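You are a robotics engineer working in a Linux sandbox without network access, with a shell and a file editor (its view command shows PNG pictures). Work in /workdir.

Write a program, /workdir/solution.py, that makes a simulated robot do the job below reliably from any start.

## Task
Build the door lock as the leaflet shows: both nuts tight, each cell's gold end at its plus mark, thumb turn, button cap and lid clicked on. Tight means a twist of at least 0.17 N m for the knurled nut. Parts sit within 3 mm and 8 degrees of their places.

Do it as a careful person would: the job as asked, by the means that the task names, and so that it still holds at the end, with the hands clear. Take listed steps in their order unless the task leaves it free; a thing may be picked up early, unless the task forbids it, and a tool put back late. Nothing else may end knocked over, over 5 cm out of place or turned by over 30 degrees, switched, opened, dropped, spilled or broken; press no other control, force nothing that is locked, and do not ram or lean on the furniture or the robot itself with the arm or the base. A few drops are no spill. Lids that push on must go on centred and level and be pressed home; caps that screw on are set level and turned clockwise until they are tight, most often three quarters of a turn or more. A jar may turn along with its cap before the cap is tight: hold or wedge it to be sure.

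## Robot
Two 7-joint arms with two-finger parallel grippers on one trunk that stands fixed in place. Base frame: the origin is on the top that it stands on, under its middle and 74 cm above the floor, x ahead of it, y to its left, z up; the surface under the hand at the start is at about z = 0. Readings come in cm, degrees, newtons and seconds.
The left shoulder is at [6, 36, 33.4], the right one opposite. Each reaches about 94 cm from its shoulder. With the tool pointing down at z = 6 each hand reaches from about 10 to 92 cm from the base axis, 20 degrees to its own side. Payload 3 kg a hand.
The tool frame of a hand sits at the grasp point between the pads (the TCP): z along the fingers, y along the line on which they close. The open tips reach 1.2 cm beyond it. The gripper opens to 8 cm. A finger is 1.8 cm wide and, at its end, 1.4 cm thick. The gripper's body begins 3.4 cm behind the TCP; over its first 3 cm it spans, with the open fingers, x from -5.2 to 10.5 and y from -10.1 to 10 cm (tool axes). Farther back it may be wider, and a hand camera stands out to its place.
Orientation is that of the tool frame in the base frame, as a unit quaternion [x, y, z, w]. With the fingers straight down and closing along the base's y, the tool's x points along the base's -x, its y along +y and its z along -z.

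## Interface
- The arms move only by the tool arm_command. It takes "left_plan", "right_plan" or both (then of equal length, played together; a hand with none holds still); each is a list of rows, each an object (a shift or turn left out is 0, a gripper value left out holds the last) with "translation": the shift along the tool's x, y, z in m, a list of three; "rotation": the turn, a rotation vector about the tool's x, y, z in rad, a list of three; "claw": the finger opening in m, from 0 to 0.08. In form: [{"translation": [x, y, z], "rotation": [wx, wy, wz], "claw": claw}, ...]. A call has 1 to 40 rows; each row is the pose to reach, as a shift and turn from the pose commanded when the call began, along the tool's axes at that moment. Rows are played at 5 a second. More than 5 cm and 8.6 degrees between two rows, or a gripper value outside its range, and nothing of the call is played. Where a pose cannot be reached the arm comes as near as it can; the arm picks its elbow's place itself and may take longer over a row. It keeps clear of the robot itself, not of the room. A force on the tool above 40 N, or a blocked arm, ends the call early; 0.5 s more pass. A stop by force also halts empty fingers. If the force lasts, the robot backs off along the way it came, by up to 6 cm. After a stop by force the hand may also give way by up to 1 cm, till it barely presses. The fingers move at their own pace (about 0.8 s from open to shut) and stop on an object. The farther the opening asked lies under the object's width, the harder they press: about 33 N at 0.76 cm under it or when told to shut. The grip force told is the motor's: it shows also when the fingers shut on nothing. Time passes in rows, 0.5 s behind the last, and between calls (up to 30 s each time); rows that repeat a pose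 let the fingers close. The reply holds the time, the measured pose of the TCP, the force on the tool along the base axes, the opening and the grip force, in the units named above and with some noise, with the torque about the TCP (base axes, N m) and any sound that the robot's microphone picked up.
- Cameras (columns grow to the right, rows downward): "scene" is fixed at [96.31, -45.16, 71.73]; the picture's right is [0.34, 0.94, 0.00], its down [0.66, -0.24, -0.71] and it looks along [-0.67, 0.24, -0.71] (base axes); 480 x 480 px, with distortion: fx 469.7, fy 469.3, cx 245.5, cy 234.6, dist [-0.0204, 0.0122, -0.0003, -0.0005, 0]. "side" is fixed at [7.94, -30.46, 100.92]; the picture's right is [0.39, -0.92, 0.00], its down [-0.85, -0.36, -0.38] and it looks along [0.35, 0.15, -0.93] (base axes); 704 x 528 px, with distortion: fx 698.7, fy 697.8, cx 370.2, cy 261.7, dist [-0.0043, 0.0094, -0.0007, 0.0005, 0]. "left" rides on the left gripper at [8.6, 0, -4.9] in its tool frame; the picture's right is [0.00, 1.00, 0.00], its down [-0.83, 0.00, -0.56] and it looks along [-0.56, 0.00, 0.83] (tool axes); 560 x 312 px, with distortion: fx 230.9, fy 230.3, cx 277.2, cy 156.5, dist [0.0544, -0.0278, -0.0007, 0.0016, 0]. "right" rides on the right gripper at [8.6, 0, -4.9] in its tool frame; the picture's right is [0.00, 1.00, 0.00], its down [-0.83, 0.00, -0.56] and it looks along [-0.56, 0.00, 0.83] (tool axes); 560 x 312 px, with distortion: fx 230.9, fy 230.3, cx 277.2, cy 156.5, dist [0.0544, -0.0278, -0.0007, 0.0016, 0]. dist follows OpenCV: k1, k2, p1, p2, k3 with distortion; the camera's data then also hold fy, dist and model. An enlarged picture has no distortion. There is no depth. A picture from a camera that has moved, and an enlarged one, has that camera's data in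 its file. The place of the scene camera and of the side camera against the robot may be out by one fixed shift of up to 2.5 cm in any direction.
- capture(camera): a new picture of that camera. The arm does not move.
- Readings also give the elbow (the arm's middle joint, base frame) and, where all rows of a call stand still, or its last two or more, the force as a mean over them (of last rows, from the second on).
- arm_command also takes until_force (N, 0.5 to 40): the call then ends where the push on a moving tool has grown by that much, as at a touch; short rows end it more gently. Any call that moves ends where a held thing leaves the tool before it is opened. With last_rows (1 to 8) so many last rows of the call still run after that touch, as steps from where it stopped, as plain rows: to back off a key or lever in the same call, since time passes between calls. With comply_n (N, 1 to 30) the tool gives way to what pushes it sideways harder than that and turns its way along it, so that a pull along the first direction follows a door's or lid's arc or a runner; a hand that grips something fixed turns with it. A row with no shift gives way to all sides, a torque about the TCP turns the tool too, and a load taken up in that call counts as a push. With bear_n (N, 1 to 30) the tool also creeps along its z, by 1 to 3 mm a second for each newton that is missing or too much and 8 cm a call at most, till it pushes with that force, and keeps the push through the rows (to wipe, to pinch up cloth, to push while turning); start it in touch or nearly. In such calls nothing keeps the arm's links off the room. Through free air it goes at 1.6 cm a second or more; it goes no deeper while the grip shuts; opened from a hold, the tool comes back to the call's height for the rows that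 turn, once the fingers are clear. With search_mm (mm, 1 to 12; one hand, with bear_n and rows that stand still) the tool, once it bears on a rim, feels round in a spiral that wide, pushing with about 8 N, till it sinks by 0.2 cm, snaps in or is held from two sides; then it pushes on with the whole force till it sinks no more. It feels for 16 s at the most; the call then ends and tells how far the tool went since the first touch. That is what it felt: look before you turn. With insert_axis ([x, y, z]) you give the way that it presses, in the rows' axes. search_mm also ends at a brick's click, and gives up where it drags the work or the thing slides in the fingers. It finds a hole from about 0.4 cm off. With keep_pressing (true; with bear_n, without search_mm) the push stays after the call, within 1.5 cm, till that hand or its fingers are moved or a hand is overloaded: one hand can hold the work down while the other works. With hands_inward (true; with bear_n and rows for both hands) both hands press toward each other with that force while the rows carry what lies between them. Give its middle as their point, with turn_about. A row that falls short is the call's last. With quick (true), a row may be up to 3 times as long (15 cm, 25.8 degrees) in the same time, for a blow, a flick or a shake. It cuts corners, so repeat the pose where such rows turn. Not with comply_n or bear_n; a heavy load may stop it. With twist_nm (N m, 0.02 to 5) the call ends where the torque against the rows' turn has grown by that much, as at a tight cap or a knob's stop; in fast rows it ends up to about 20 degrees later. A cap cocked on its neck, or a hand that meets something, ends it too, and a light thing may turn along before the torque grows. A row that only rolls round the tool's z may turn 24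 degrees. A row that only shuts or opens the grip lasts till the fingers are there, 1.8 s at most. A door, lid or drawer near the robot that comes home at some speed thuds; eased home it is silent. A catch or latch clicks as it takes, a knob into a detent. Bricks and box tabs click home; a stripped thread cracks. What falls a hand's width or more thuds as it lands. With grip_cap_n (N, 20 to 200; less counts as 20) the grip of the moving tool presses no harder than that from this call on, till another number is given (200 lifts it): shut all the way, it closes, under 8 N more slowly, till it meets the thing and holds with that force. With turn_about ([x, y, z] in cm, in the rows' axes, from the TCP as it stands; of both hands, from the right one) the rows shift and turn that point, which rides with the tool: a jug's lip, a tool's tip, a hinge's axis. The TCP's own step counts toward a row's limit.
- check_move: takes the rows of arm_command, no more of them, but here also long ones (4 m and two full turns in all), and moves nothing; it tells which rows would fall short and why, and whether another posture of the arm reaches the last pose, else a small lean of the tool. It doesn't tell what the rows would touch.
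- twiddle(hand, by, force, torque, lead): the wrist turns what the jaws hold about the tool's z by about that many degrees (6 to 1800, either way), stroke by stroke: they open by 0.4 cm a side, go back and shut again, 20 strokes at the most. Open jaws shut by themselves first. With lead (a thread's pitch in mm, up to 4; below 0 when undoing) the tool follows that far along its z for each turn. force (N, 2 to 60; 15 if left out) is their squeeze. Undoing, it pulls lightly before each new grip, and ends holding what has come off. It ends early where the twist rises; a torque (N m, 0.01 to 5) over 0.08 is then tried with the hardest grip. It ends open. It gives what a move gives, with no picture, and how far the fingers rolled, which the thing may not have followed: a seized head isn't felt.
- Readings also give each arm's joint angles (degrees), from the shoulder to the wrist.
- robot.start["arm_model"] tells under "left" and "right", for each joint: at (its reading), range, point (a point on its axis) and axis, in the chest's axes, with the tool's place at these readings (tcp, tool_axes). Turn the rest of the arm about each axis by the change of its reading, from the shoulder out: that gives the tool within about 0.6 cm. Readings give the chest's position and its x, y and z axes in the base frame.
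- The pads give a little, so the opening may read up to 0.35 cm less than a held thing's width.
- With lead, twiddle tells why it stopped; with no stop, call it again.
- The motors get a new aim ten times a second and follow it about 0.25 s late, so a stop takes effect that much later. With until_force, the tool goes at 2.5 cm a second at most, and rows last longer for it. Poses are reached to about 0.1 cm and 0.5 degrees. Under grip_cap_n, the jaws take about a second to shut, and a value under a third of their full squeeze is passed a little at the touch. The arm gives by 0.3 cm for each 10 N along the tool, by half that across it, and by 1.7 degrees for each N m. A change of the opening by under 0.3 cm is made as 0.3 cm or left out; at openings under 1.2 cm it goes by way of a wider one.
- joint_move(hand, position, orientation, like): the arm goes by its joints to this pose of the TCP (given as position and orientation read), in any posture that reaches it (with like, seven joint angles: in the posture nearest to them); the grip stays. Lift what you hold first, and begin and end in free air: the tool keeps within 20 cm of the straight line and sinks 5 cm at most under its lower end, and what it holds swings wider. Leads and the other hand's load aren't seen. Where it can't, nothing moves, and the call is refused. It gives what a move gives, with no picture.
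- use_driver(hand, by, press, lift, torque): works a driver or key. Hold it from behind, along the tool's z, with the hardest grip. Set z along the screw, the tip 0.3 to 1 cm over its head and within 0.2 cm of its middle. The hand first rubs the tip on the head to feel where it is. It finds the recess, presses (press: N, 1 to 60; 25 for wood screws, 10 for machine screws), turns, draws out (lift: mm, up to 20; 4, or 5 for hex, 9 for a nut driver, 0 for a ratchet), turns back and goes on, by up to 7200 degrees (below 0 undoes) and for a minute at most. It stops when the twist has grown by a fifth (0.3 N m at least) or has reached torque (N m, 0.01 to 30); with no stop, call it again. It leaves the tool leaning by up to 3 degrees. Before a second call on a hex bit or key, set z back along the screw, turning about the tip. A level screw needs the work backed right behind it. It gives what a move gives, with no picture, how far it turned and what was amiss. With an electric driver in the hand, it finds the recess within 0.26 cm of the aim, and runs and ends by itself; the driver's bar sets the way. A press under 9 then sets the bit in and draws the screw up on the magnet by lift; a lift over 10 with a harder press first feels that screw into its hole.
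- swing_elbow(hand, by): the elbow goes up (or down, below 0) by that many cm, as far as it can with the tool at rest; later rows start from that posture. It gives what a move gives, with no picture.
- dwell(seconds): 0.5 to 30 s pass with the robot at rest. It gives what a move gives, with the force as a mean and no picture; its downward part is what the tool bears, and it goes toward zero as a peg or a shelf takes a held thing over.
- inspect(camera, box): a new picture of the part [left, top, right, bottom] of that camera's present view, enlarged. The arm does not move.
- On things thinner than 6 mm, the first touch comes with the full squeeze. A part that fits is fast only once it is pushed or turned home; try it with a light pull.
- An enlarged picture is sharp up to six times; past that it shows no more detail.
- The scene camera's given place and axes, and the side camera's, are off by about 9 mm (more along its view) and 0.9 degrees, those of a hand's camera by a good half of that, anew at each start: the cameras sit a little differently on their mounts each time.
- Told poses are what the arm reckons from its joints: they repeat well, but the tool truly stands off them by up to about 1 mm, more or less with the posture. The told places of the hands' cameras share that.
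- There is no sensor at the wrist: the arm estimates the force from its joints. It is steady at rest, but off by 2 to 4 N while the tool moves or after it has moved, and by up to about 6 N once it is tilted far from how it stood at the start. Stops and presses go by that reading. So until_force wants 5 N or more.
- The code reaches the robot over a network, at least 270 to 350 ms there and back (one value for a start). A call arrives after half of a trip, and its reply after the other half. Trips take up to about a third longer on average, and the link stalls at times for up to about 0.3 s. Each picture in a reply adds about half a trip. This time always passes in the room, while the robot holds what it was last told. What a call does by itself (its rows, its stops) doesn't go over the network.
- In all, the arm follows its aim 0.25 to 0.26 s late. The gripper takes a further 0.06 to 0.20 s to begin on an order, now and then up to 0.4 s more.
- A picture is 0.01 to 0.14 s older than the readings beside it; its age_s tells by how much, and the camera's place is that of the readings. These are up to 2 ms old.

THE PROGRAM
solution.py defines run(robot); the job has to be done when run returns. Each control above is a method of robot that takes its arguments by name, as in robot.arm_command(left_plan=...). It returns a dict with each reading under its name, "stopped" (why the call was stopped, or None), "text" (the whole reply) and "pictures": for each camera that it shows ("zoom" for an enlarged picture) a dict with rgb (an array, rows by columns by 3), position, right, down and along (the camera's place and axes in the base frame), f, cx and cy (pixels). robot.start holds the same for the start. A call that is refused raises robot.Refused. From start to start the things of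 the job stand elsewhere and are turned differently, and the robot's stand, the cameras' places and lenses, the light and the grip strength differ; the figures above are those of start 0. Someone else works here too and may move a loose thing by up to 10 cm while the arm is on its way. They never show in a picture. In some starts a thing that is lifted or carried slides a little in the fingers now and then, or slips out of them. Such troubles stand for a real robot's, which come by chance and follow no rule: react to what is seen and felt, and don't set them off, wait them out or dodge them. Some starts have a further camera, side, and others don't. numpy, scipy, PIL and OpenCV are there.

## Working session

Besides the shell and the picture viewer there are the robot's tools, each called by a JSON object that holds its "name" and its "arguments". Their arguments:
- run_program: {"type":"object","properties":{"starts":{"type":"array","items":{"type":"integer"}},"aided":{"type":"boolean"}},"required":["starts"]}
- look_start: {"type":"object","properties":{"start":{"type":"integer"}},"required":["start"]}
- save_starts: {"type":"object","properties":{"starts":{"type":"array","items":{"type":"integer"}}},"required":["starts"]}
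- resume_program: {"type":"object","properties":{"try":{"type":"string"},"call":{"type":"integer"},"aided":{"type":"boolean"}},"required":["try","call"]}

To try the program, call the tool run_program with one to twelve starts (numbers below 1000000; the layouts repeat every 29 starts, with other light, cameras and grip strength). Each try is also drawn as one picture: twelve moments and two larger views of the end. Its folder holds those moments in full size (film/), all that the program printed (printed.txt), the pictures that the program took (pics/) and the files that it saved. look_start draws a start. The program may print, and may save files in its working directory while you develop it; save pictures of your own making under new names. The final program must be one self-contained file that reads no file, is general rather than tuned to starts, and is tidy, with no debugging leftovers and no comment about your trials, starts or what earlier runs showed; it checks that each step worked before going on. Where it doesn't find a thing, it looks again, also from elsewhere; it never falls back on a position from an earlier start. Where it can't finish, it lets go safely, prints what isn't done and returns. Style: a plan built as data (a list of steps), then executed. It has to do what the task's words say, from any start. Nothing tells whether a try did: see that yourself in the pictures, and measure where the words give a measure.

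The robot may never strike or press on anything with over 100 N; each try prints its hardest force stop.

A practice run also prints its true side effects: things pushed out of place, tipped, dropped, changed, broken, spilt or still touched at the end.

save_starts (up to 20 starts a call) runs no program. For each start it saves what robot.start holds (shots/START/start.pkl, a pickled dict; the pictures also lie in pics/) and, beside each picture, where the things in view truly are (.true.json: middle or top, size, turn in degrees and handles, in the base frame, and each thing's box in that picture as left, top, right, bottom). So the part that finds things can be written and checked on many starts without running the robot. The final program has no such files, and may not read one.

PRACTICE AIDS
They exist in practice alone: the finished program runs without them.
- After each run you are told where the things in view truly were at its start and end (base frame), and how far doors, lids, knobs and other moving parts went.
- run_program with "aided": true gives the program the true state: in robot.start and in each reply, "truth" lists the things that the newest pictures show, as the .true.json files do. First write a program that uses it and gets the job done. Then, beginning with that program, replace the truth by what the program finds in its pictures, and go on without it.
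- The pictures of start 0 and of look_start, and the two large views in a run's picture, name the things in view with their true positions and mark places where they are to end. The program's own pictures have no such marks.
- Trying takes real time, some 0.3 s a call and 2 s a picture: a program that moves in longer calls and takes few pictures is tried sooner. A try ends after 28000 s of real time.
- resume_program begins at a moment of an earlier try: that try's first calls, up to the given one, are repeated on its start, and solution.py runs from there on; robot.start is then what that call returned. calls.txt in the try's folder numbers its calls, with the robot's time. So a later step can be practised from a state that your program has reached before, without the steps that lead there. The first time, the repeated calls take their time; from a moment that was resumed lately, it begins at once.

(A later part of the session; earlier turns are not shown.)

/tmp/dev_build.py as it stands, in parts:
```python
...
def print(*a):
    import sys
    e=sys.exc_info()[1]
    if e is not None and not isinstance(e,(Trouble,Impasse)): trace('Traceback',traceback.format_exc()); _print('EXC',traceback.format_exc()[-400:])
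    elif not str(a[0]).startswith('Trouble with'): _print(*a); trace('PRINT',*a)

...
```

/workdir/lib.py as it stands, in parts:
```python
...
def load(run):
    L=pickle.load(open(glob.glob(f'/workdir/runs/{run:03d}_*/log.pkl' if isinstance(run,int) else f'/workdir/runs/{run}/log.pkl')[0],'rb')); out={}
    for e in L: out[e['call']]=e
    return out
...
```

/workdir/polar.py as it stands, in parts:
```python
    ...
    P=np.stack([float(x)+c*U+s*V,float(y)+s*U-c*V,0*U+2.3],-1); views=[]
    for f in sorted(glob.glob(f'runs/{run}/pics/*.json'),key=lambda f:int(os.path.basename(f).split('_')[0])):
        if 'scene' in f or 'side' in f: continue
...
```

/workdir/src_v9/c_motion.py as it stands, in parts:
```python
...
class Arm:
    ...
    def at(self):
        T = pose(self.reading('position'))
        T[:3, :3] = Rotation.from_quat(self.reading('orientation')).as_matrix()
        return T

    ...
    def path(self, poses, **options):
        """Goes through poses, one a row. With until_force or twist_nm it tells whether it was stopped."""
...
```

{"name": "run_program", "arguments": {"starts": [124,125,126,127,128,129,130,131,132,133,134,135], "aided": false}}

```text
start 124: the program ran to its end; ended at 1643 s after 838 calls; force stops 0; side effects: none; picture: runs/058_start124/film.png
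truly, at the start (base frame, cm): dead bolt middle [36.0, 4.2, 0.7], turned -16.0 degrees; round buzzer middle [24.2, 2.6, 0.7], turned -96.0 degrees; worm motor middle [26.0, 36.2, 0.9], turned -33.0 degrees; large gear middle [51.2, 46.1, 0.8], turned 149.0 degrees; small gear middle [39.8, 37.0, 0.8], turned 121.0 degrees; circuit board middle [70.8, 37.2, 0.8], turned 158.0 degrees; lock cover middle [19.1, 18.9, 2.3], turned -157.0 degrees; teal cell middle [56.3, 43.0, 0.7], turned 149.0 degrees; teal cell middle [63.9, 21.5, 0.7], turned 122.0 degrees; teal cell middle [48.4, 37.7, 0.7], turned -133.0 degrees; teal cell middle [59.7, 16.5, 0.7], turned 19.0 degrees; knurled nut middle [28.9, 7.8, 0.7], turned -87.0 degrees; knurled nut middle [25.5, -10.3, 0.7], turned 136.0 degrees; thumb turn middle [28.3, -1.3, 1.1], turned 120.0 degrees; red button cap middle [52.0, 8.1, 0.6], turned -104.0 degrees; battery lid middle [48.2, 13.9, 1.6], turned -136.0 degrees
truly, at the end (base frame, cm): dead bolt middle [32.3, 20.9, 2.3], turned -135.0 degrees; round buzzer middle [38.3, 17.4, 2.3], turned 146.0 degrees; worm motor middle [40.8, 21.4, 2.5], turned -135.0 degrees; large gear middle [37.8, 21.6, 3.0], turned -57.0 degrees; small gear middle [36.3, 19.0, 3.0], turned -114.0 degrees; circuit board middle [36.9, 26.7, 3.0], turned -135.0 degrees; lock cover middle [37.1, 22.2, 3.9], turned -135.0 degrees; teal cell middle [46.5, 31.7, 2.3], turned -135.0 degrees; teal cell middle [45.3, 30.3, 2.3], turned 45.0 degrees; teal cell middle [44.0, 29.0, 2.3], turned -135.0 degrees; teal cell middle [42.7, 27.8, 2.3], turned 45.0 degrees; knurled nut middle [40.9, 25.4, 5.7], turned -13.0 degrees; knurled nut middle [36.3, 15.8, 5.7], turned -133.0 degrees; thumb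 turn middle [37.8, 21.6, 7.3], turned -136.0 degrees; red button cap middle [37.0, 27.3, 5.6], turned 153.0 degrees; battery lid middle [44.5, 29.7, 3.2], turned 45.0 degrees
Trouble with the bolt: it is not under the hand.
Trouble with the bolt: the right hand was stopped.
Trouble with the small gear: the hand met something.
The lock is built.

start 125: the program ran to its end; ended at 2324 s after 1146 calls; force stops 0; side effects: none; picture: runs/058_start125/film.png
truly, at the start (base frame, cm): dead bolt middle [27.5, -40.6, 0.7], turned -133.0 degrees; round buzzer middle [13.1, -20.5, 0.7], turned -55.0 degrees; worm motor middle [15.5, 9.2, 0.9], turned 116.0 degrees; large gear middle [23.9, 9.0, 0.8], turned -119.0 degrees; small gear middle [36.5, 10.5, 0.8], turned -128.0 degrees; circuit board middle [51.1, 11.7, 0.8], turned 135.0 degrees; lock cover middle [41.7, -58.7, 2.3], turned 71.0 degrees; teal cell middle [22.8, -3.9, 0.7], turned -77.0 degrees; teal cell middle [35.9, 1.5, 0.7], turned -13.0 degrees; teal cell middle [47.1, -5.0, 0.7], turned 18.0 degrees; teal cell middle [35.5, -12.7, 0.7], turned 118.0 degrees; knurled nut middle [19.7, -46.7, 0.7], turned -59.0 degrees; knurled nut middle [37.3, -40.8, 0.7], turned 101.0 degrees; thumb turn middle [46.7, -36.1, 1.1], turned -53.0 degrees; red button cap middle [19.6, -35.3, 0.6], turned 76.0 degrees; battery lid middle [40.2, -26.2, 1.6], turned -136.0 degrees
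truly, at the end (base frame, cm): dead bolt middle [23.1, -27.5, 2.3], turned -90.0 degrees; round buzzer middle [29.8, -25.7, 2.3], turned -52.0 degrees; worm motor middle [28.7, -20.9, 2.5], turned -90.0 degrees; large gear middle [26.5, -23.0, 3.0], turned 160.0 degrees; small gear middle [27.2, -25.9, 3.0], turned -132.0 degrees; circuit board middle [22.2, -20.1, 3.0], turned -90.0 degrees; lock cover middle [25.6, -23.1, 3.9], turned -90.0 degrees; teal cell middle [25.5, -13.4, 2.3], turned -90.0 degrees; teal cell middle [25.5, -9.8, 2.3], turned -90.0 degrees; teal cell middle [25.6, -11.6, 2.3], turned 90.0 degrees; teal cell middle [25.6, -15.2, 2.3], turned 89.0 degrees; knurled nut middle [26.0, -18.1, 5.7], turned -158.0 degrees; knurled nut middle [29.5, -28.1, 5.7], turned 54.0 degrees; thumb turn middle [26.5, -23.0, 7.3], turned -90.0 degrees; red button cap middle [22.0, -19.6, 5.6], turned 169.0 degrees; battery lid middle [25.5, -12.5, 3.2], turned -90.0 degrees
Trouble with the cell: the hand met something.
Trouble with the cell: there is no room for the fingers.
Trouble with the cover: the left hand was stopped.
The lock is built.

start 126: the program ran to its end; ended at 1903 s after 951 calls; force stops 0; side effects: none; picture: runs/058_start126/film.png
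truly, at the start (base frame, cm): dead bolt middle [25.4, -39.6, 0.7], turned -78.0 degrees; round buzzer middle [25.1, -60.5, 0.7], turned -169.0 degrees; worm motor middle [27.7, -0.8, 0.9], turned 57.0 degrees; large gear middle [20.8, 13.5, 0.8], turned 75.0 degrees; small gear middle [13.3, -17.1, 0.8], turned 130.0 degrees; circuit board middle [51.5, 6.6, 0.8], turned 58.0 degrees; lock cover middle [42.9, -59.7, 2.3], turned 139.0 degrees; teal cell middle [35.7, 4.4, 0.7], turned 154.0 degrees; teal cell middle [37.1, 12.6, 0.7], turned -101.0 degrees; teal cell middle [45.5, -1.1, 0.7], turned 71.0 degrees; teal cell middle [38.1, -17.8, 0.7], turned 97.0 degrees; knurled nut middle [41.7, -32.1, 0.7], turned -46.0 degrees; knurled nut middle [31.1, -53.5, 0.7], turned -101.0 degrees; thumb turn middle [41.3, -41.8, 1.1], turned 30.0 degrees; red button cap middle [38.8, -36.9, 0.6], turned -33.0 degrees; battery lid middle [39.5, -25.1, 1.6], turned -178.0 degrees
truly, at the end (base frame, cm): dead bolt middle [23.1, -27.5, 2.3], turned -90.0 degrees; round buzzer middle [29.8, -25.6, 2.3], turned 100.0 degrees; worm motor middle [28.7, -20.9, 2.5], turned -90.0 degrees; large gear middle [26.5, -23.0, 3.0], turned 66.0 degrees; small gear middle [27.2, -25.9, 3.0], turned -111.0 degrees; circuit board middle [22.2, -20.1, 3.0], turned -90.0 degrees; lock cover middle [25.5, -23.1, 3.9], turned -90.0 degrees; teal cell middle [25.5, -9.8, 2.3], turned -90.0 degrees; teal cell middle [25.6, -11.6, 2.3], turned 90.0 degrees; teal cell middle [25.6, -15.2, 2.3], turned 91.0 degrees; teal cell middle [25.5, -13.4, 2.3], turned 90.0 degrees; knurled nut middle [26.0, -18.1, 5.7], turned -22.0 degrees; knurled nut middle [29.5, -28.1, 5.7], turned -113.0 degrees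; thumb turn middle [26.5, -23.0, 7.3], turned 90.0 degrees; red button cap middle [21.9, -19.6, 5.6], turned 121.0 degrees; battery lid middle [25.5, -12.5, 3.2], turned -90.0 degrees
The lock is built.

start 127: the program ran to its end; ended at 1808 s after 912 calls; force stops 0; side effects: none; picture: runs/058_start127/film.png
truly, at the start (base frame, cm): dead bolt middle [10.0, -21.0, 0.7], turned -33.0 degrees; round buzzer middle [22.7, 1.7, 0.7], turned 96.0 degrees; worm motor middle [23.9, -3.2, 0.9], turned 13.0 degrees; large gear middle [29.7, 25.7, 0.8], turned -165.0 degrees; small gear middle [27.9, 6.8, 0.8], turned 99.0 degrees; circuit board middle [35.3, 8.2, 0.8], turned 140.0 degrees; lock cover middle [53.2, -51.5, 2.3], turned -122.0 degrees; teal cell middle [47.0, 0.9, 0.7], turned -81.0 degrees; teal cell middle [38.5, -6.3, 1.2], turned -77.0 degrees; teal cell middle [36.1, -13.1, 0.7], turned -152.0 degrees; teal cell middle [47.1, -13.7, 0.7], turned -148.0 degrees; knurled nut middle [19.7, -39.0, 0.7], turned -42.0 degrees; knurled nut middle [36.7, -51.3, 0.7], turned -21.0 degrees; thumb turn middle [48.3, -37.8, 1.1], turned -1.0 degrees; red button cap middle [37.7, -30.4, 0.6], turned -90.0 degrees; battery lid middle [41.3, -22.4, 1.6], turned -175.0 degrees
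truly, at the end (base frame, cm): dead bolt middle [23.1, -27.4, 2.3], turned -89.0 degrees; round buzzer middle [29.7, -25.6, 2.3], turned 23.0 degrees; worm motor middle [28.7, -20.9, 2.5], turned -89.0 degrees; large gear middle [26.5, -23.0, 3.0], turned -158.0 degrees; small gear middle [27.2, -25.9, 3.0], turned -15.0 degrees; circuit board middle [22.3, -20.1, 3.0], turned -90.0 degrees; lock cover middle [25.5, -23.1, 3.8], turned -90.0 degrees; teal cell middle [25.6, -15.2, 2.3], turned 90.0 degrees; teal cell middle [25.5, -9.8, 2.3], turned -90.0 degrees; teal cell middle [25.6, -11.6, 2.3], turned 90.0 degrees; teal cell middle [25.5, -13.4, 2.3], turned -89.0 degrees; knurled nut middle [26.0, -18.1, 5.7], turned -28.0 degrees; knurled nut middle [29.5, -28.1, 5.7], turned -81.0 degrees; thumb turn middle [26.5, -23.0, 7.3], turned 90.0 degrees; red button cap middle [21.9, -19.6, 5.6], turned 58.0 degrees; battery lid middle [25.5, -12.5, 3.2], turned 90.0 degrees
The lock is built.

start 128: the program ran to its end; ended at 1946 s after 988 calls; force stops 0; side effects: none; picture: runs/058_start128/film.png
truly, at the start (base frame, cm): dead bolt middle [38.4, -35.6, 0.7], turned 47.0 degrees; round buzzer middle [47.7, 0.2, 0.7], turned -138.0 degrees; worm motor middle [10.4, -6.7, 0.9], turned -162.0 degrees; large gear middle [16.9, 14.8, 0.8], turned -55.0 degrees; small gear middle [11.0, 12.4, 0.8], turned 123.0 degrees; circuit board middle [31.0, 22.4, 0.8], turned 6.0 degrees; lock cover middle [68.6, -31.9, 2.3], turned 61.0 degrees; teal cell middle [35.5, 10.1, 0.7], turned -89.0 degrees; teal cell middle [23.7, 8.6, 0.7], turned -8.0 degrees; teal cell middle [31.4, -2.2, 0.7], turned 97.0 degrees; teal cell middle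 [37.0, -2.3, 1.2], turned -45.0 degrees; knurled nut middle [31.9, -35.8, 0.7], turned -82.0 degrees; knurled nut middle [45.9, -35.9, 0.7], turned -67.0 degrees; thumb turn middle [48.3, -25.0, 1.1], turned 113.0 degrees; red button cap middle [46.0, -17.9, 0.6], turned -136.0 degrees; battery lid middle [44.8, -7.8, 1.6], turned -49.0 degrees
truly, at the end (base frame, cm): dead bolt middle [35.7, -24.2, 2.3], turned -45.0 degrees; round buzzer middle [39.2, -18.3, 2.3], turned 84.0 degrees; worm motor middle [35.1, -15.7, 2.5], turned -45.0 degrees; large gear middle [35.0, -18.7, 3.0], turned -53.0 degrees; small gear middle [37.6, -20.3, 3.0], turned 80.0 degrees; circuit board middle [30.0, -19.6, 3.0], turned -45.0 degrees; lock cover middle [34.4, -19.5, 3.9], turned -45.0 degrees; teal cell middle [28.8, -13.9, 2.3], turned 136.0 degrees; teal cell middle [27.5, -12.7, 2.3], turned -45.0 degrees; teal cell middle [26.3, -11.4, 2.3], turned 135.0 degrees; teal cell middle [25.0, -10.1, 2.3], turned -44.0 degrees; knurled nut middle [31.2, -15.6, 5.7], turned -113.0 degrees; knurled nut middle [40.7, -20.2, 5.7], turned 124.0 degrees; thumb turn middle [35.0, -18.7, 7.3], turned -45.0 degrees; red button cap middle [29.4, -19.6, 5.6], turned -52.0 degrees; battery lid middle [26.9, -12.0, 3.2], turned 135.0 degrees
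Trouble with the board: it does not lie as it did.
Trouble with the cover: the right hand was stopped.
Trouble with the nut: the left arm was stopped on its way.
Trouble with the thumb turn: the left hand did not get where it was sent.
Trouble with the lid: it does not lie as it did.
The lock is built.

start 129: the program ran to its end; ended at 3978 s after 1797 calls; force stops 0; side effects: none; picture: runs/058_start129/film.png
truly, at the start (base frame, cm): dead bolt middle [43.8, -28.0, 0.7], turned -36.0 degrees; round buzzer middle [47.1, -18.4, 0.7], turned -60.0 degrees; worm motor middle [15.5, 4.1, 0.9], turned 95.0 degrees; large gear middle [23.3, 13.1, 0.8], turned -159.0 degrees; small gear middle [19.4, -7.2, 0.8], turned -81.0 degrees; circuit board middle [17.5, -23.6, 0.8], turned 102.0 degrees; lock cover middle [72.0, -22.2, 2.3], turned 119.0 degrees; teal cell middle [24.7, -0.1, 0.7], turned -43.0 degrees; teal cell middle [37.8, 7.6, 0.7], turned -93.0 degrees; teal cell middle [47.3, -0.9, 0.7], turned 81.0 degrees; teal cell middle [37.0, -2.3, 1.2], turned -45.0 degrees; knurled nut middle [47.3, -37.8, 0.7], turned -47.0 degrees; knurled nut middle [56.0, -33.4, 0.7], turned -110.0 degrees; thumb turn middle [54.8, -17.6, 1.1], turned -109.0 degrees; red button cap middle [53.3, -7.4, 0.6], turned -48.0 degrees; battery lid middle [42.7, -8.8, 1.6], turned -42.0 degrees
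truly, at the end (base frame, cm): dead bolt middle [35.8, -24.2, 2.3], turned -45.0 degrees; round buzzer middle [39.2, -18.3, 2.3], turned -15.0 degrees; worm motor middle [35.1, -15.6, 2.5], turned -45.0 degrees; large gear middle [35.1, -18.7, 3.0], turned -95.0 degrees; small gear middle [37.5, -20.3, 3.0], turned 173.0 degrees; circuit board middle [30.0, -19.6, 3.0], turned -45.0 degrees; lock cover middle [34.3, -19.5, 3.8], turned -45.0 degrees; teal cell middle [26.3, -11.4, 2.3], turned 135.0 degrees; teal cell middle [27.5, -12.7, 2.3], turned -44.0 degrees; teal cell middle [28.8, -13.9, 2.3], turned -45.0 degrees; teal cell middle [24.9, -10.2, 2.3], turned -45.0 degrees; knurled nut middle [40.7, -20.2, 5.7], turned -24.0 degrees; knurled nut middle [31.2, -15.6, 5.7], turned -127.0 degrees; thumb turn middle [35.0, -18.7, 7.3], turned -45.0 degrees; red button cap middle [29.3, -19.5, 5.6], turned -126.0 degrees; battery lid middle [26.9, -12.0, 3.2], turned 135.0 degrees
Trouble with the cell: the left hand was stopped.
Trouble with the cell: the right arm was stopped on its way.
Trouble with the motor: it does not lie as it did.
Trouble with the motor: it does not lie as it did.
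The lock is built.

start 130: the program ran to its end; ended at 2319 s after 1098 calls; force stops 0; side effects: dl motor on the floor; picture: runs/058_start130/film.png
truly, at the start (base frame, cm): dead bolt middle [48.4, -23.6, 0.7], turned 45.0 degrees; round buzzer middle [55.6, -27.8, 0.7], turned 11.0 degrees; worm motor middle [25.9, -23.2, 0.9], turned -46.0 degrees; large gear middle [20.7, -2.1, 0.8], turned 133.0 degrees; small gear middle [5.4, -19.4, 0.8], turned -69.0 degrees; circuit board middle [13.0, -1.8, 0.8], turned -129.0 degrees; lock cover middle [67.4, -32.0, 2.3], turned 41.0 degrees; teal cell middle [27.3, 9.4, 0.7], turned -167.0 degrees; teal cell middle [33.0, 2.9, 1.2], turned -52.0 degrees; teal cell middle [39.5, 6.5, 0.7], turned 15.0 degrees; teal cell middle [37.8, -3.1, 1.2], turned -52.0 degrees; knurled nut middle [43.8, -37.8, 0.7], turned 28.0 degrees; knurled nut middle [48.5, -32.1, 0.7], turned -82.0 degrees; thumb turn middle [60.8, -13.4, 1.1], turned 122.0 degrees; red button cap middle [50.9, -26.6, 0.6], turned -36.0 degrees; battery lid middle [47.1, -7.2, 1.6], turned 35.0 degrees
truly, at the end (base frame, cm): dead bolt middle [35.8, -24.2, 2.3], turned -45.0 degrees; round buzzer middle [39.1, -18.2, 2.3], turned 119.0 degrees; worm motor middle [57.6, -74.3, -73.1], turned 80.0 degrees; large gear middle [20.7, -2.1, 0.8], turned 133.0 degrees; small gear middle [5.4, -19.4, 0.8], turned -69.0 degrees; circuit board middle [30.0, -19.7, 3.0], turned -45.0 degrees; lock cover middle [67.4, -32.0, 2.3], turned 41.0 degrees; teal cell middle [28.8, -14.0, 2.3], turned 135.0 degrees; teal cell middle [26.2, -11.4, 2.3], turned 136.0 degrees; teal cell middle [27.5, -12.7, 2.3], turned -45.0 degrees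; teal cell middle [25.0, -10.1, 2.3], turned -45.0 degrees; knurled nut middle [43.8, -37.8, 0.7], turned 28.0 degrees; knurled nut middle [48.5, -32.1, 0.7], turned -82.0 degrees; thumb turn middle [60.8, -13.4, 1.1], turned 122.0 degrees; red button cap middle [50.9, -26.6, 0.6], turned -36.0 degrees; battery lid middle [47.3, -6.8, 1.6], turned 36.0 degrees
Trouble with the cell: the left arm was stopped on its way.
Trouble with the cell: it does not lie as it did.
Trouble with the motor: the left hand was stopped.
Trouble with the motor: the left hand was stopped.
Trouble with the motor: it does not lie as it did.
Trouble with the motor: it does not lie as it did.
Trouble with the motor: it does not lie as it did.
Trouble with the motor: the left arm was stopped on its way.
Trouble with the motor: the right hand was stopped.
Trouble with the motor: it does not lie as it did.
Trouble with the motor: the left hand was stopped.
Trouble with the motor: it does not lie as it did.
Trouble with the motor: the hand met something.
Trouble with the motor: joint_move was refused: it found no way there; nothing moved.
Trouble with the motor: it does not lie as it did.
Trouble with the motor: the right arm was stopped on its way.
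Stopped: the motor could not be fitted.
Not done: motor, large gear, small gear, cover, nut, nut, button cap, thumb turn, lid

start 131: the program did not end by itself; ended at 30538 s after 14375 calls; force stops 1, the hardest at 59 N; side effects: dl cell4 on the floor; picture: runs/058_start131/film.png
truly, at the start (base frame, cm): dead bolt middle [23.3, -25.7, 0.7], turned -38.0 degrees; round buzzer middle [57.9, -21.5, 0.7], turned -158.0 degrees; worm motor middle [19.6, 2.7, 0.9], turned -68.0 degrees; large gear middle [5.7, 12.7, 0.8], turned 160.0 degrees; small gear middle [11.5, -24.6, 0.8], turned 108.0 degrees; circuit board middle [15.8, -15.6, 0.8], turned 58.0 degrees; lock cover middle [75.5, -20.4, 2.3], turned 20.0 degrees; teal cell middle [17.3, 11.0, 0.7], turned 14.0 degrees; teal cell middle [26.1, 10.2, 0.7], turned -8.0 degrees; teal cell middle [37.3, 7.7, 0.7], turned 172.0 degrees; teal cell middle [40.6, 4.2, 0.7], turned -36.0 degrees; knurled nut middle [47.6, -38.3, 0.7], turned 65.0 degrees; knurled nut middle [58.5, -46.3, 0.7], turned 125.0 degrees; thumb turn middle [49.7, -17.5, 1.1], turned 98.0 degrees; red button cap middle [57.8, -11.5, 0.6], turned 138.0 degrees; battery lid middle [45.4, -8.0, 1.6], turned -33.0 degrees
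truly, at the end (base frame, cm): dead bolt middle [23.3, -25.7, 0.7], turned -38.0 degrees; round buzzer middle [57.9, -21.5, 0.7], turned -158.0 degrees; worm motor middle [19.6, 2.7, 0.9], turned -68.0 degrees; large gear middle [5.7, 12.7, 0.8], turned 160.0 degrees; small gear middle [50.7, -26.7, 0.8], turned 82.0 degrees; circuit board middle [15.8, -15.6, 0.8], turned 58.0 degrees; lock cover middle [75.5, -20.4, 2.3], turned 20.0 degrees; teal cell middle [27.5, -12.7, 2.3], turned -45.0 degrees; teal cell middle [26.3, -11.4, 2.3], turned 135.0 degrees; teal cell middle [25.0, -10.2, 2.3], turned -45.0 degrees; teal cell middle [7.7, -90.9, -73.3], turned -71.0 degrees; knurled nut middle [47.6, -38.3, 0.7], turned 65.0 degrees; knurled nut middle [58.5, -46.3, 0.7], turned 125.0 degrees; thumb turn middle [49.7, -17.5, 1.1], turned 98.0 degrees; red button cap middle [57.8, -11.5, 0.6], turned 138.0 degrees; battery lid middle [45.4, -8.0, 1.6], turned -33.0 degrees
Trouble with the cell: the left arm was stopped on its way.
Trouble with the cell: it is not under the hand.
Trouble with the cell: it is not under the hand.
Trouble with the cell: it is not under the hand.
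Trouble with the cell: it is not under the hand.
Trouble with the cell: the fingers did not get it right.
Trouble with the cell: the fingers did not get it right.
Trouble with the cell: it is not under the hand.
Trouble with the cell: it is not under the hand.
Trouble with the cell: the fingers did not get it right.
Trouble with the cell: it does not lie as it did.
Trouble with the cell: it does not lie as it did.
Trouble with the cell: the fingers did not get it right.
Trouble with the cell: the fingers did not get it right.
Trouble with the cell: the fingers did not get it right.
Trouble with the cell: the fingers did not get it right.
Trouble with the cell: it is not under the hand.
Trouble with the cell: the fingers did not get it right.
Trouble with the cell: the fingers did not get it right.
Trouble with the cell: the fingers did not get it right.
Trouble with the cell: it is not under the hand.
Trouble with the cell: the fingers did not get it right.
Trouble with the cell: the fingers did not get it right.
Trouble with the cell: the fingers did not get it right.
Trouble with the cell: it is not under the hand.
Trouble with the cell: the fingers did not get it right.
Trouble with the cell: the fingers did not get it right.

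start 132: the program ran to its end; ended at 1672 s after 837 calls; force stops 1, the hardest at 43 N; side effects: none; picture: runs/058_start132/film.png
truly, at the start (base frame, cm): dead bolt middle [22.6, 16.9, 0.7], turned 93.0 degrees; round buzzer middle [44.2, 15.8, 0.7], turned -15.0 degrees; worm motor middle [40.3, 51.1, 0.9], turned -20.0 degrees; large gear middle [65.4, 33.0, 0.8], turned -76.0 degrees; small gear middle [54.9, 35.7, 0.8], turned -67.0 degrees; circuit board middle [67.2, 48.2, 0.8], turned -146.0 degrees; lock cover middle [15.9, -6.6, 2.3], turned 40.0 degrees; teal cell middle [68.4, 24.6, 0.7], turned 173.0 degrees; teal cell middle [61.6, 17.7, 0.7], turned 13.0 degrees; teal cell middle [57.2, 15.7, 0.7], turned 37.0 degrees; teal cell middle [51.7, 20.4, 1.2], turned -126.0 degrees; knurled nut middle [23.8, 7.6, 0.7], turned -59.0 degrees; knurled nut middle [32.5, 5.9, 0.7], turned -121.0 degrees; thumb turn middle [40.6, -3.6, 1.1], turned 59.0 degrees; red button cap middle [44.0, 2.5, 0.6], turned 13.0 degrees; battery lid middle [50.8, 9.3, 1.6], turned -42.0 degrees
truly, at the end (base frame, cm): dead bolt middle [32.3, 20.9, 2.3], turned -135.0 degrees; round buzzer middle [38.3, 17.4, 2.3], turned -149.0 degrees; worm motor middle [40.9, 21.5, 2.5], turned -135.0 degrees; large gear middle [37.8, 21.5, 3.0], turned 72.0 degrees; small gear middle [36.3, 19.0, 3.0], turned 38.0 degrees; circuit board middle [36.9, 26.6, 3.0], turned -135.0 degrees; lock cover middle [37.1, 22.2, 3.8], turned -135.0 degrees; teal cell middle [42.7, 27.8, 2.3], turned 45.0 degrees; teal cell middle [45.2, 30.3, 2.3], turned 46.0 degrees; teal cell middle [46.5, 31.6, 2.3], turned -135.0 degrees; teal cell middle [44.0, 29.0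, 2.3], turned -134.0 degrees; knurled nut middle [40.9, 25.4, 5.7], turned -176.0 degrees; knurled nut middle [36.3, 15.8, 5.7], turned 51.0 degrees; thumb turn middle [37.8, 21.6, 7.3], turned -135.0 degrees; red button cap middle [37.0, 27.2, 5.6], turned -96.0 degrees; battery lid middle [44.5, 29.7, 3.2], turned -135.0 degrees
Trouble with the nut: it is not under the hand.
The lock is built.

start 133: the program ran to its end; ended at 2576 s after 1168 calls; force stops 2, the hardest at 48 N; side effects: none; picture: runs/058_start133/film.png
truly, at the start (base frame, cm): dead bolt middle [41.2, -40.4, 0.7], turned 159.0 degrees; round buzzer middle [19.2, -26.5, 0.7], turned -151.0 degrees; worm motor middle [15.9, -2.1, 0.9], turned 68.0 degrees; large gear middle [26.6, -26.2, 0.8], turned 112.0 degrees; small gear middle [20.0, -22.1, 0.8], turned -66.0 degrees; circuit board middle [10.1, -12.1, 0.8], turned -106.0 degrees; lock cover middle [64.6, -30.8, 2.3], turned 41.0 degrees; teal cell middle [23.9, -2.4, 0.7], turned 156.0 degrees; teal cell middle [27.3, 12.8, 0.7], turned 14.0 degrees; teal cell middle [34.1, -5.2, 0.7], turned -132.0 degrees; teal cell middle [39.4, 4.4, 0.7], turned -160.0 degrees; knurled nut middle [49.2, -44.4, 0.7], turned 59.0 degrees; knurled nut middle [50.9, -39.1, 0.7], turned 162.0 degrees; thumb turn middle [54.2, -17.1, 1.1], turned -23.0 degrees; red button cap middle [43.7, -16.7, 0.6], turned 37.0 degrees; battery lid middle [46.0, -6.6, 1.6], turned -47.0 degrees
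truly, at the end (base frame, cm): dead bolt middle [35.7, -24.3, 2.3], turned -45.0 degrees; round buzzer middle [39.2, -18.3, 2.3], turned 75.0 degrees; worm motor middle [35.1, -15.7, 2.5], turned -45.0 degrees; large gear middle [35.1, -18.7, 3.0], turned 146.0 degrees; small gear middle [37.5, -20.3, 3.0], turned 65.0 degrees; circuit board middle [29.9, -19.7, 3.0], turned -45.0 degrees; lock cover middle [34.4, -19.5, 3.8], turned -45.0 degrees; teal cell middle [26.3, -11.4, 2.3], turned 135.0 degrees; teal cell middle [27.5, -12.7, 2.3], turned -44.0 degrees; teal cell middle [28.8, -13.9, 2.3], turned -44.0 degrees; teal cell middle [25.0, -10.2, 2.3], turned -45.0 degrees; knurled nut middle [31.2, -15.6, 5.7], turned 18.0 degrees; knurled nut middle [40.7, -20.2, 5.7], turned -65.0 degrees; thumb turn middle [35.0, -18.7, 7.3], turned -45.0 degrees; red button cap middle [29.4, -19.6, 5.6], turned -110.0 degrees; battery lid middle [26.9, -12.0, 3.2], turned -45.0 degrees
Trouble with the cell: it is not under the hand.
Trouble with the cell: the hand met something.
Trouble with the cell: the hand met something.
The lock is built.

start 134: the program ran to its end; ended at 1484 s after 744 calls; force stops 0; side effects: none; picture: runs/058_start134/film.png
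truly, at the start (base frame, cm): dead bolt middle [29.8, 38.1, 0.7], turned 179.0 degrees; round buzzer middle [33.0, 11.9, 0.7], turned -72.0 degrees; worm motor middle [81.2, 37.3, 0.9], turned -48.0 degrees; large gear middle [46.4, 44.9, 0.8], turned -80.0 degrees; small gear middle [46.6, 19.5, 0.8], turned 14.0 degrees; circuit board middle [69.8, 39.0, 0.8], turned -56.0 degrees; lock cover middle [25.5, -3.1, 2.3], turned 113.0 degrees; teal cell middle [70.1, 26.6, 0.7], turned 25.0 degrees; teal cell middle [57.9, 34.3, 0.7], turned -166.0 degrees; teal cell middle [56.9, 22.3, 1.2], turned -135.0 degrees; teal cell middle [54.3, 19.6, 1.2], turned -135.0 degrees; knurled nut middle [20.1, 10.5, 0.7], turned 176.0 degrees; knurled nut middle [28.4, 14.6, 0.7], turned 153.0 degrees; thumb turn middle [34.7, 7.2, 1.1], turned -47.0 degrees; red button cap middle [40.2, 7.9, 0.6], turned -109.0 degrees; battery lid middle [49.5, 11.8, 1.6], turned -121.0 degrees
truly, at the end (base frame, cm): dead bolt middle [32.4, 20.9, 2.3], turned -135.0 degrees; round buzzer middle [38.3, 17.4, 2.3], turned 65.0 degrees; worm motor middle [40.8, 21.5, 2.5], turned -134.0 degrees; large gear middle [37.9, 21.6, 3.0], turned 23.0 degrees; small gear middle [36.2, 19.0, 3.0], turned -11.0 degrees; circuit board middle [36.8, 26.6, 3.0], turned -135.0 degrees; lock cover middle [37.1, 22.2, 3.8], turned -135.0 degrees; teal cell middle [42.7, 27.8, 2.3], turned 45.0 degrees; teal cell middle [46.4, 31.6, 2.3], turned -134.0 degrees; teal cell middle [43.9, 29.1, 2.3], turned -135.0 degrees; teal cell middle [45.2, 30.3, 2.3], turned 45.0 degrees; knurled nut middle [36.3, 15.8, 5.7], turned 31.0 degrees; knurled nut middle [40.9, 25.4, 5.7], turned -165.0 degrees; thumb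 turn middle [37.8, 21.6, 7.3], turned 45.0 degrees; red button cap middle [37.0, 27.3, 5.6], turned 43.0 degrees; battery lid middle [44.5, 29.7, 3.2], turned 45.0 degrees
The lock is built.

start 135: the program ran to its end; ended at 1725 s after 847 calls; force stops 0; side effects: none; picture: runs/058_start135/film.png
truly, at the start (base frame, cm): dead bolt middle [60.4, -17.7, 0.7], turned -33.0 degrees; round buzzer middle [56.1, -10.6, 0.7], turned 27.0 degrees; worm motor middle [10.5, 3.6, 0.9], turned 26.0 degrees; large gear middle [20.4, -20.1, 0.8], turned -82.0 degrees; small gear middle [33.0, 8.4, 0.8], turned 113.0 degrees; circuit board middle [13.9, 12.7, 0.8], turned 104.0 degrees; lock cover middle [70.6, -32.3, 2.3], turned -91.0 degrees; teal cell middle [30.8, 14.6, 0.7], turned -114.0 degrees; teal cell middle [18.2, 6.5, 0.7], turned 131.0 degrees; teal cell middle [29.7, 0.6, 1.2], turned -50.0 degrees; teal cell middle [32.1, -2.3, 1.2], turned -50.0 degrees; knurled nut middle [50.8, -35.5, 0.7], turned 23.0 degrees; knurled nut middle [47.7, -40.4, 0.7], turned 167.0 degrees; thumb turn middle [47.7, -21.8, 1.1], turned -148.0 degrees; red button cap middle [44.4, -26.6, 0.6], turned 51.0 degrees; battery lid middle [46.2, -6.2, 1.6], turned 16.0 degrees
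truly, at the end (base frame, cm): round buzzer middle [39.1, -18.2, 2.3], turned -93.0 degrees; worm motor middle [35.1, -15.7, 2.5], turned -44.0 degrees; large gear middle [35.0, -18.7, 3.0], turned -83.0 degrees; small gear middle [37.5, -20.3, 3.0], turned 97.0 degrees; circuit board middle [30.0, -19.6, 3.0], turned -45.0 degrees; lock cover middle [34.4, -19.5, 3.9], turned -45.0 degrees; teal cell middle [28.8, -13.9, 2.3], turned 136.0 degrees; teal cell middle [26.2, -11.4, 2.3], turned 136.0 degrees; teal cell middle [24.9, -10.1, 2.3], turned -44.0 degrees; teal cell middle [27.5, -12.7, 2.3], turned -44.0 degrees; knurled nut middle [31.2, -15.6, 5.7], turned 18.0 degrees; knurled nut middle [40.7, -20.2, 5.7], turned -24.0 degrees; thumb turn middle [35.0, -18.7, 7.3], turned 135.0 degrees; red button cap middle [29.4, -19.6, 5.6], turned -118.0 degrees; battery lid middle [26.9, -12.0, 3.2], turned -45.0 degrees
The lock is built.
```

```bash
cd /workdir && cmp solution.py final_v3.py
cat > where.py <<'EOF'
"""where.py run first last: the hand camera's place at each picture, with the calls between"""
import sys,glob,json,os,numpy as np
run,a,b=sys.argv[1],int(sys.argv[2]),int(sys.argv[3]); last=None
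for f in sorted(glob.glob(f'runs/{run}/pics/*.json'),key=lambda f:int(os.path.basename(f).split('_')[0])):
    k=int(os.path.basename(f).split('_')[0]); j=json.load(open(f)); p=np.round(j['position']).astype(int).tolist()
    if a<=k<=b and p!=last: print(os.path.basename(f)[:-5].replace('_zoom','z'),p,end='; ')
    last=p
EOF
sed -n '225,300p' runs/058_start131/calls.txt | awk '{printf "%s:%s:%s ",$1,int($2),substr($4,1,3)}'; echo; python where.py 058_start131 240 340; echo; sed -n '/def travel/,$p' src/c_motion.py
```

```text
225:456:ins 226:458:arm 227:460:arm 228:462:arm 229:464:joi 230:466:joi 231:468:joi 232:470:joi 233:470:ins 234:475:arm 235:478:arm 236:479:arm 237:482:arm 238:485:joi 239:486:arm 240:487:cap 241:487:ins 242:492:arm 243:492:ins 244:494:arm 245:496:arm 246:499:arm 247:501:joi 248:503:joi 249:505:joi 250:508:arm 251:508:ins 252:509:cap 253:510:arm 254:513:arm 255:514:arm 256:516:arm 257:517:arm 258:519:arm 259:520:arm 260:525:arm 261:527:arm 262:529:arm 263:534:arm 264:536:arm 265:538:arm 266:538:ins 267:543:joi 268:544:arm 269:545:cap 270:545:ins 271:550:arm 272:550:ins 273:552:arm 274:554:arm 275:556:arm 276:558:joi 277:560:joi 278:564:joi 279:566:joi 280:567:arm 281:568:arm 282:570:arm 283:572:joi 284:572:cap 285:573:ins 286:575:ins 287:580:joi 288:583:joi 289:585:arm 290:585:ins 291:590:joi 292:591:arm 293:591:ins 294:594:joi 295:595:arm 296:596:ins 297:604:joi 298:606:joi 299:607:arm 300:607:ins 
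240_left [10, -8, 14]; 244z [10, -12, 5]; 251z [59, -13, 14]; 261_left [36, -2, 18]; 264z [36, -2, 9]; 273z [36, -28, 18]; 281_left [23, -29, 18]; 284z [23, -29, 9]; 292z [19, -4, 10]; 309z [17, -6, 19]; 312_left [36, -3, 18]; 315z [35, -3, 9]; 328_left [37, -33, 31]; 334z [34, -33, 31]; 337z [45, -21, 28]; 340z [46, -41, 28]; 
    def travel(self, goal):
        """Goes by the joints to a posture on a way that is clear, and level if the hand holds something.

        The robot finds its own way past a piece that it refuses.
        """
        corners, pieces = [self.q, *self.room.route(self.name, self.q, goal, self.load or EMPTY_HAND)], []
        for start, end in zip(corners, corners[1:]):
            way = tool_points(self.name, np.linspace(start, end, 9))
            bow = norm(way - np.linspace(way[0], way[-1], 9)).max()
            count = 1 + int(max(np.sqrt(bow / (1.5 if self.load else 5)), np.abs(JOINT_WEIGHT * (end - start)).max() / 70))
            pieces.extend(np.linspace(start, end, count + 1)[1:])
        height = tool_points(self.name, np.array([self.q, goal]))[:, 2].max()
        for q in pieces[:-1]:
            with suppress(Refusal):
                self.swing(self.room.lowered(self.name, q, height, self.load) if self.load else q)
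        try:
            self.swing(goal)
        except Refusal:
            self.room.refused[self.name].append(goal)
            raise
        self.overhead = goal

    def swing(self, q):
        T = tool_pose(self.name, q)
        stopped = self.link.call('joint_move', hand=self.name, position=T[:3, 3].tolist(),
                                 orientation=Rotation.from_matrix(T[:3, :3]).as_quat().tolist(),
                                 like=(q * SENSE[self.name]).tolist())['stopped']
        self.aim = T
        if stopped or norm((self.at - T)[:3, 3]) > 2:
            self.aim = self.at
            raise Trouble(f'the {self.name} arm was stopped on its way')

    def picture(self, box=None):
        if box is None:
            data = self.link.call('capture', camera=self.name)['pictures'][self.name]
        else:
            data = self.link.call('inspect', camera=self.name, box=[int(round(b)) for b in box])['pictures']['zoom']
        picture = Picture(data)
        picture.tool = picture.told @ inv(MOUNT)
        picture.tool[:3, 3] = self.reading('position')
        picture.at = picture.tool @ MOUNT @ self.mount
        return picture

    def close_up(self, points, most=4.0):
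        """A picture enlarged to just hold these points."""
        self.lens.at = self.at @ MOUNT @ self.mount
        size = np.array([self.lens.width, self.lens.height])
        uv = self.lens.project(points).clip(0, size)
        half = size / 2 * np.clip(np.max((np.ptp(uv, axis=0) + 16) / size), 1 / most, 1)
        middle = np.clip((uv.min(0) + uv.max(0)) / 2, half, size - half)
        return self.picture(np.r_[middle - half, middle + half])


class Link:
    """The robot, with its newest readings and the number of clicks that it has heard."""

    def __init__(self, robot, room):
        self.robot, self.room, self.readings, self.clicks = robot, room, {}, 0
        self.note(robot.start)

    def note(self, reply):
        self.readings.update(reply)
        for hand in HANDS:
            self.room.posture[hand] = np.array(self.readings[f'{hand}_joint angles'], float) * SENSE[hand]

    def call(self, control, **arguments):
        try:
            reply = getattr(self.robot, control)(**arguments)
        except self.robot.Refused as refusal:
            raise Refusal(f'{control} was refused: {refusal}') from None
        self.note(reply)
        self.clicks += 'snap' in str(reply.get('heard'))
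        return reply
```

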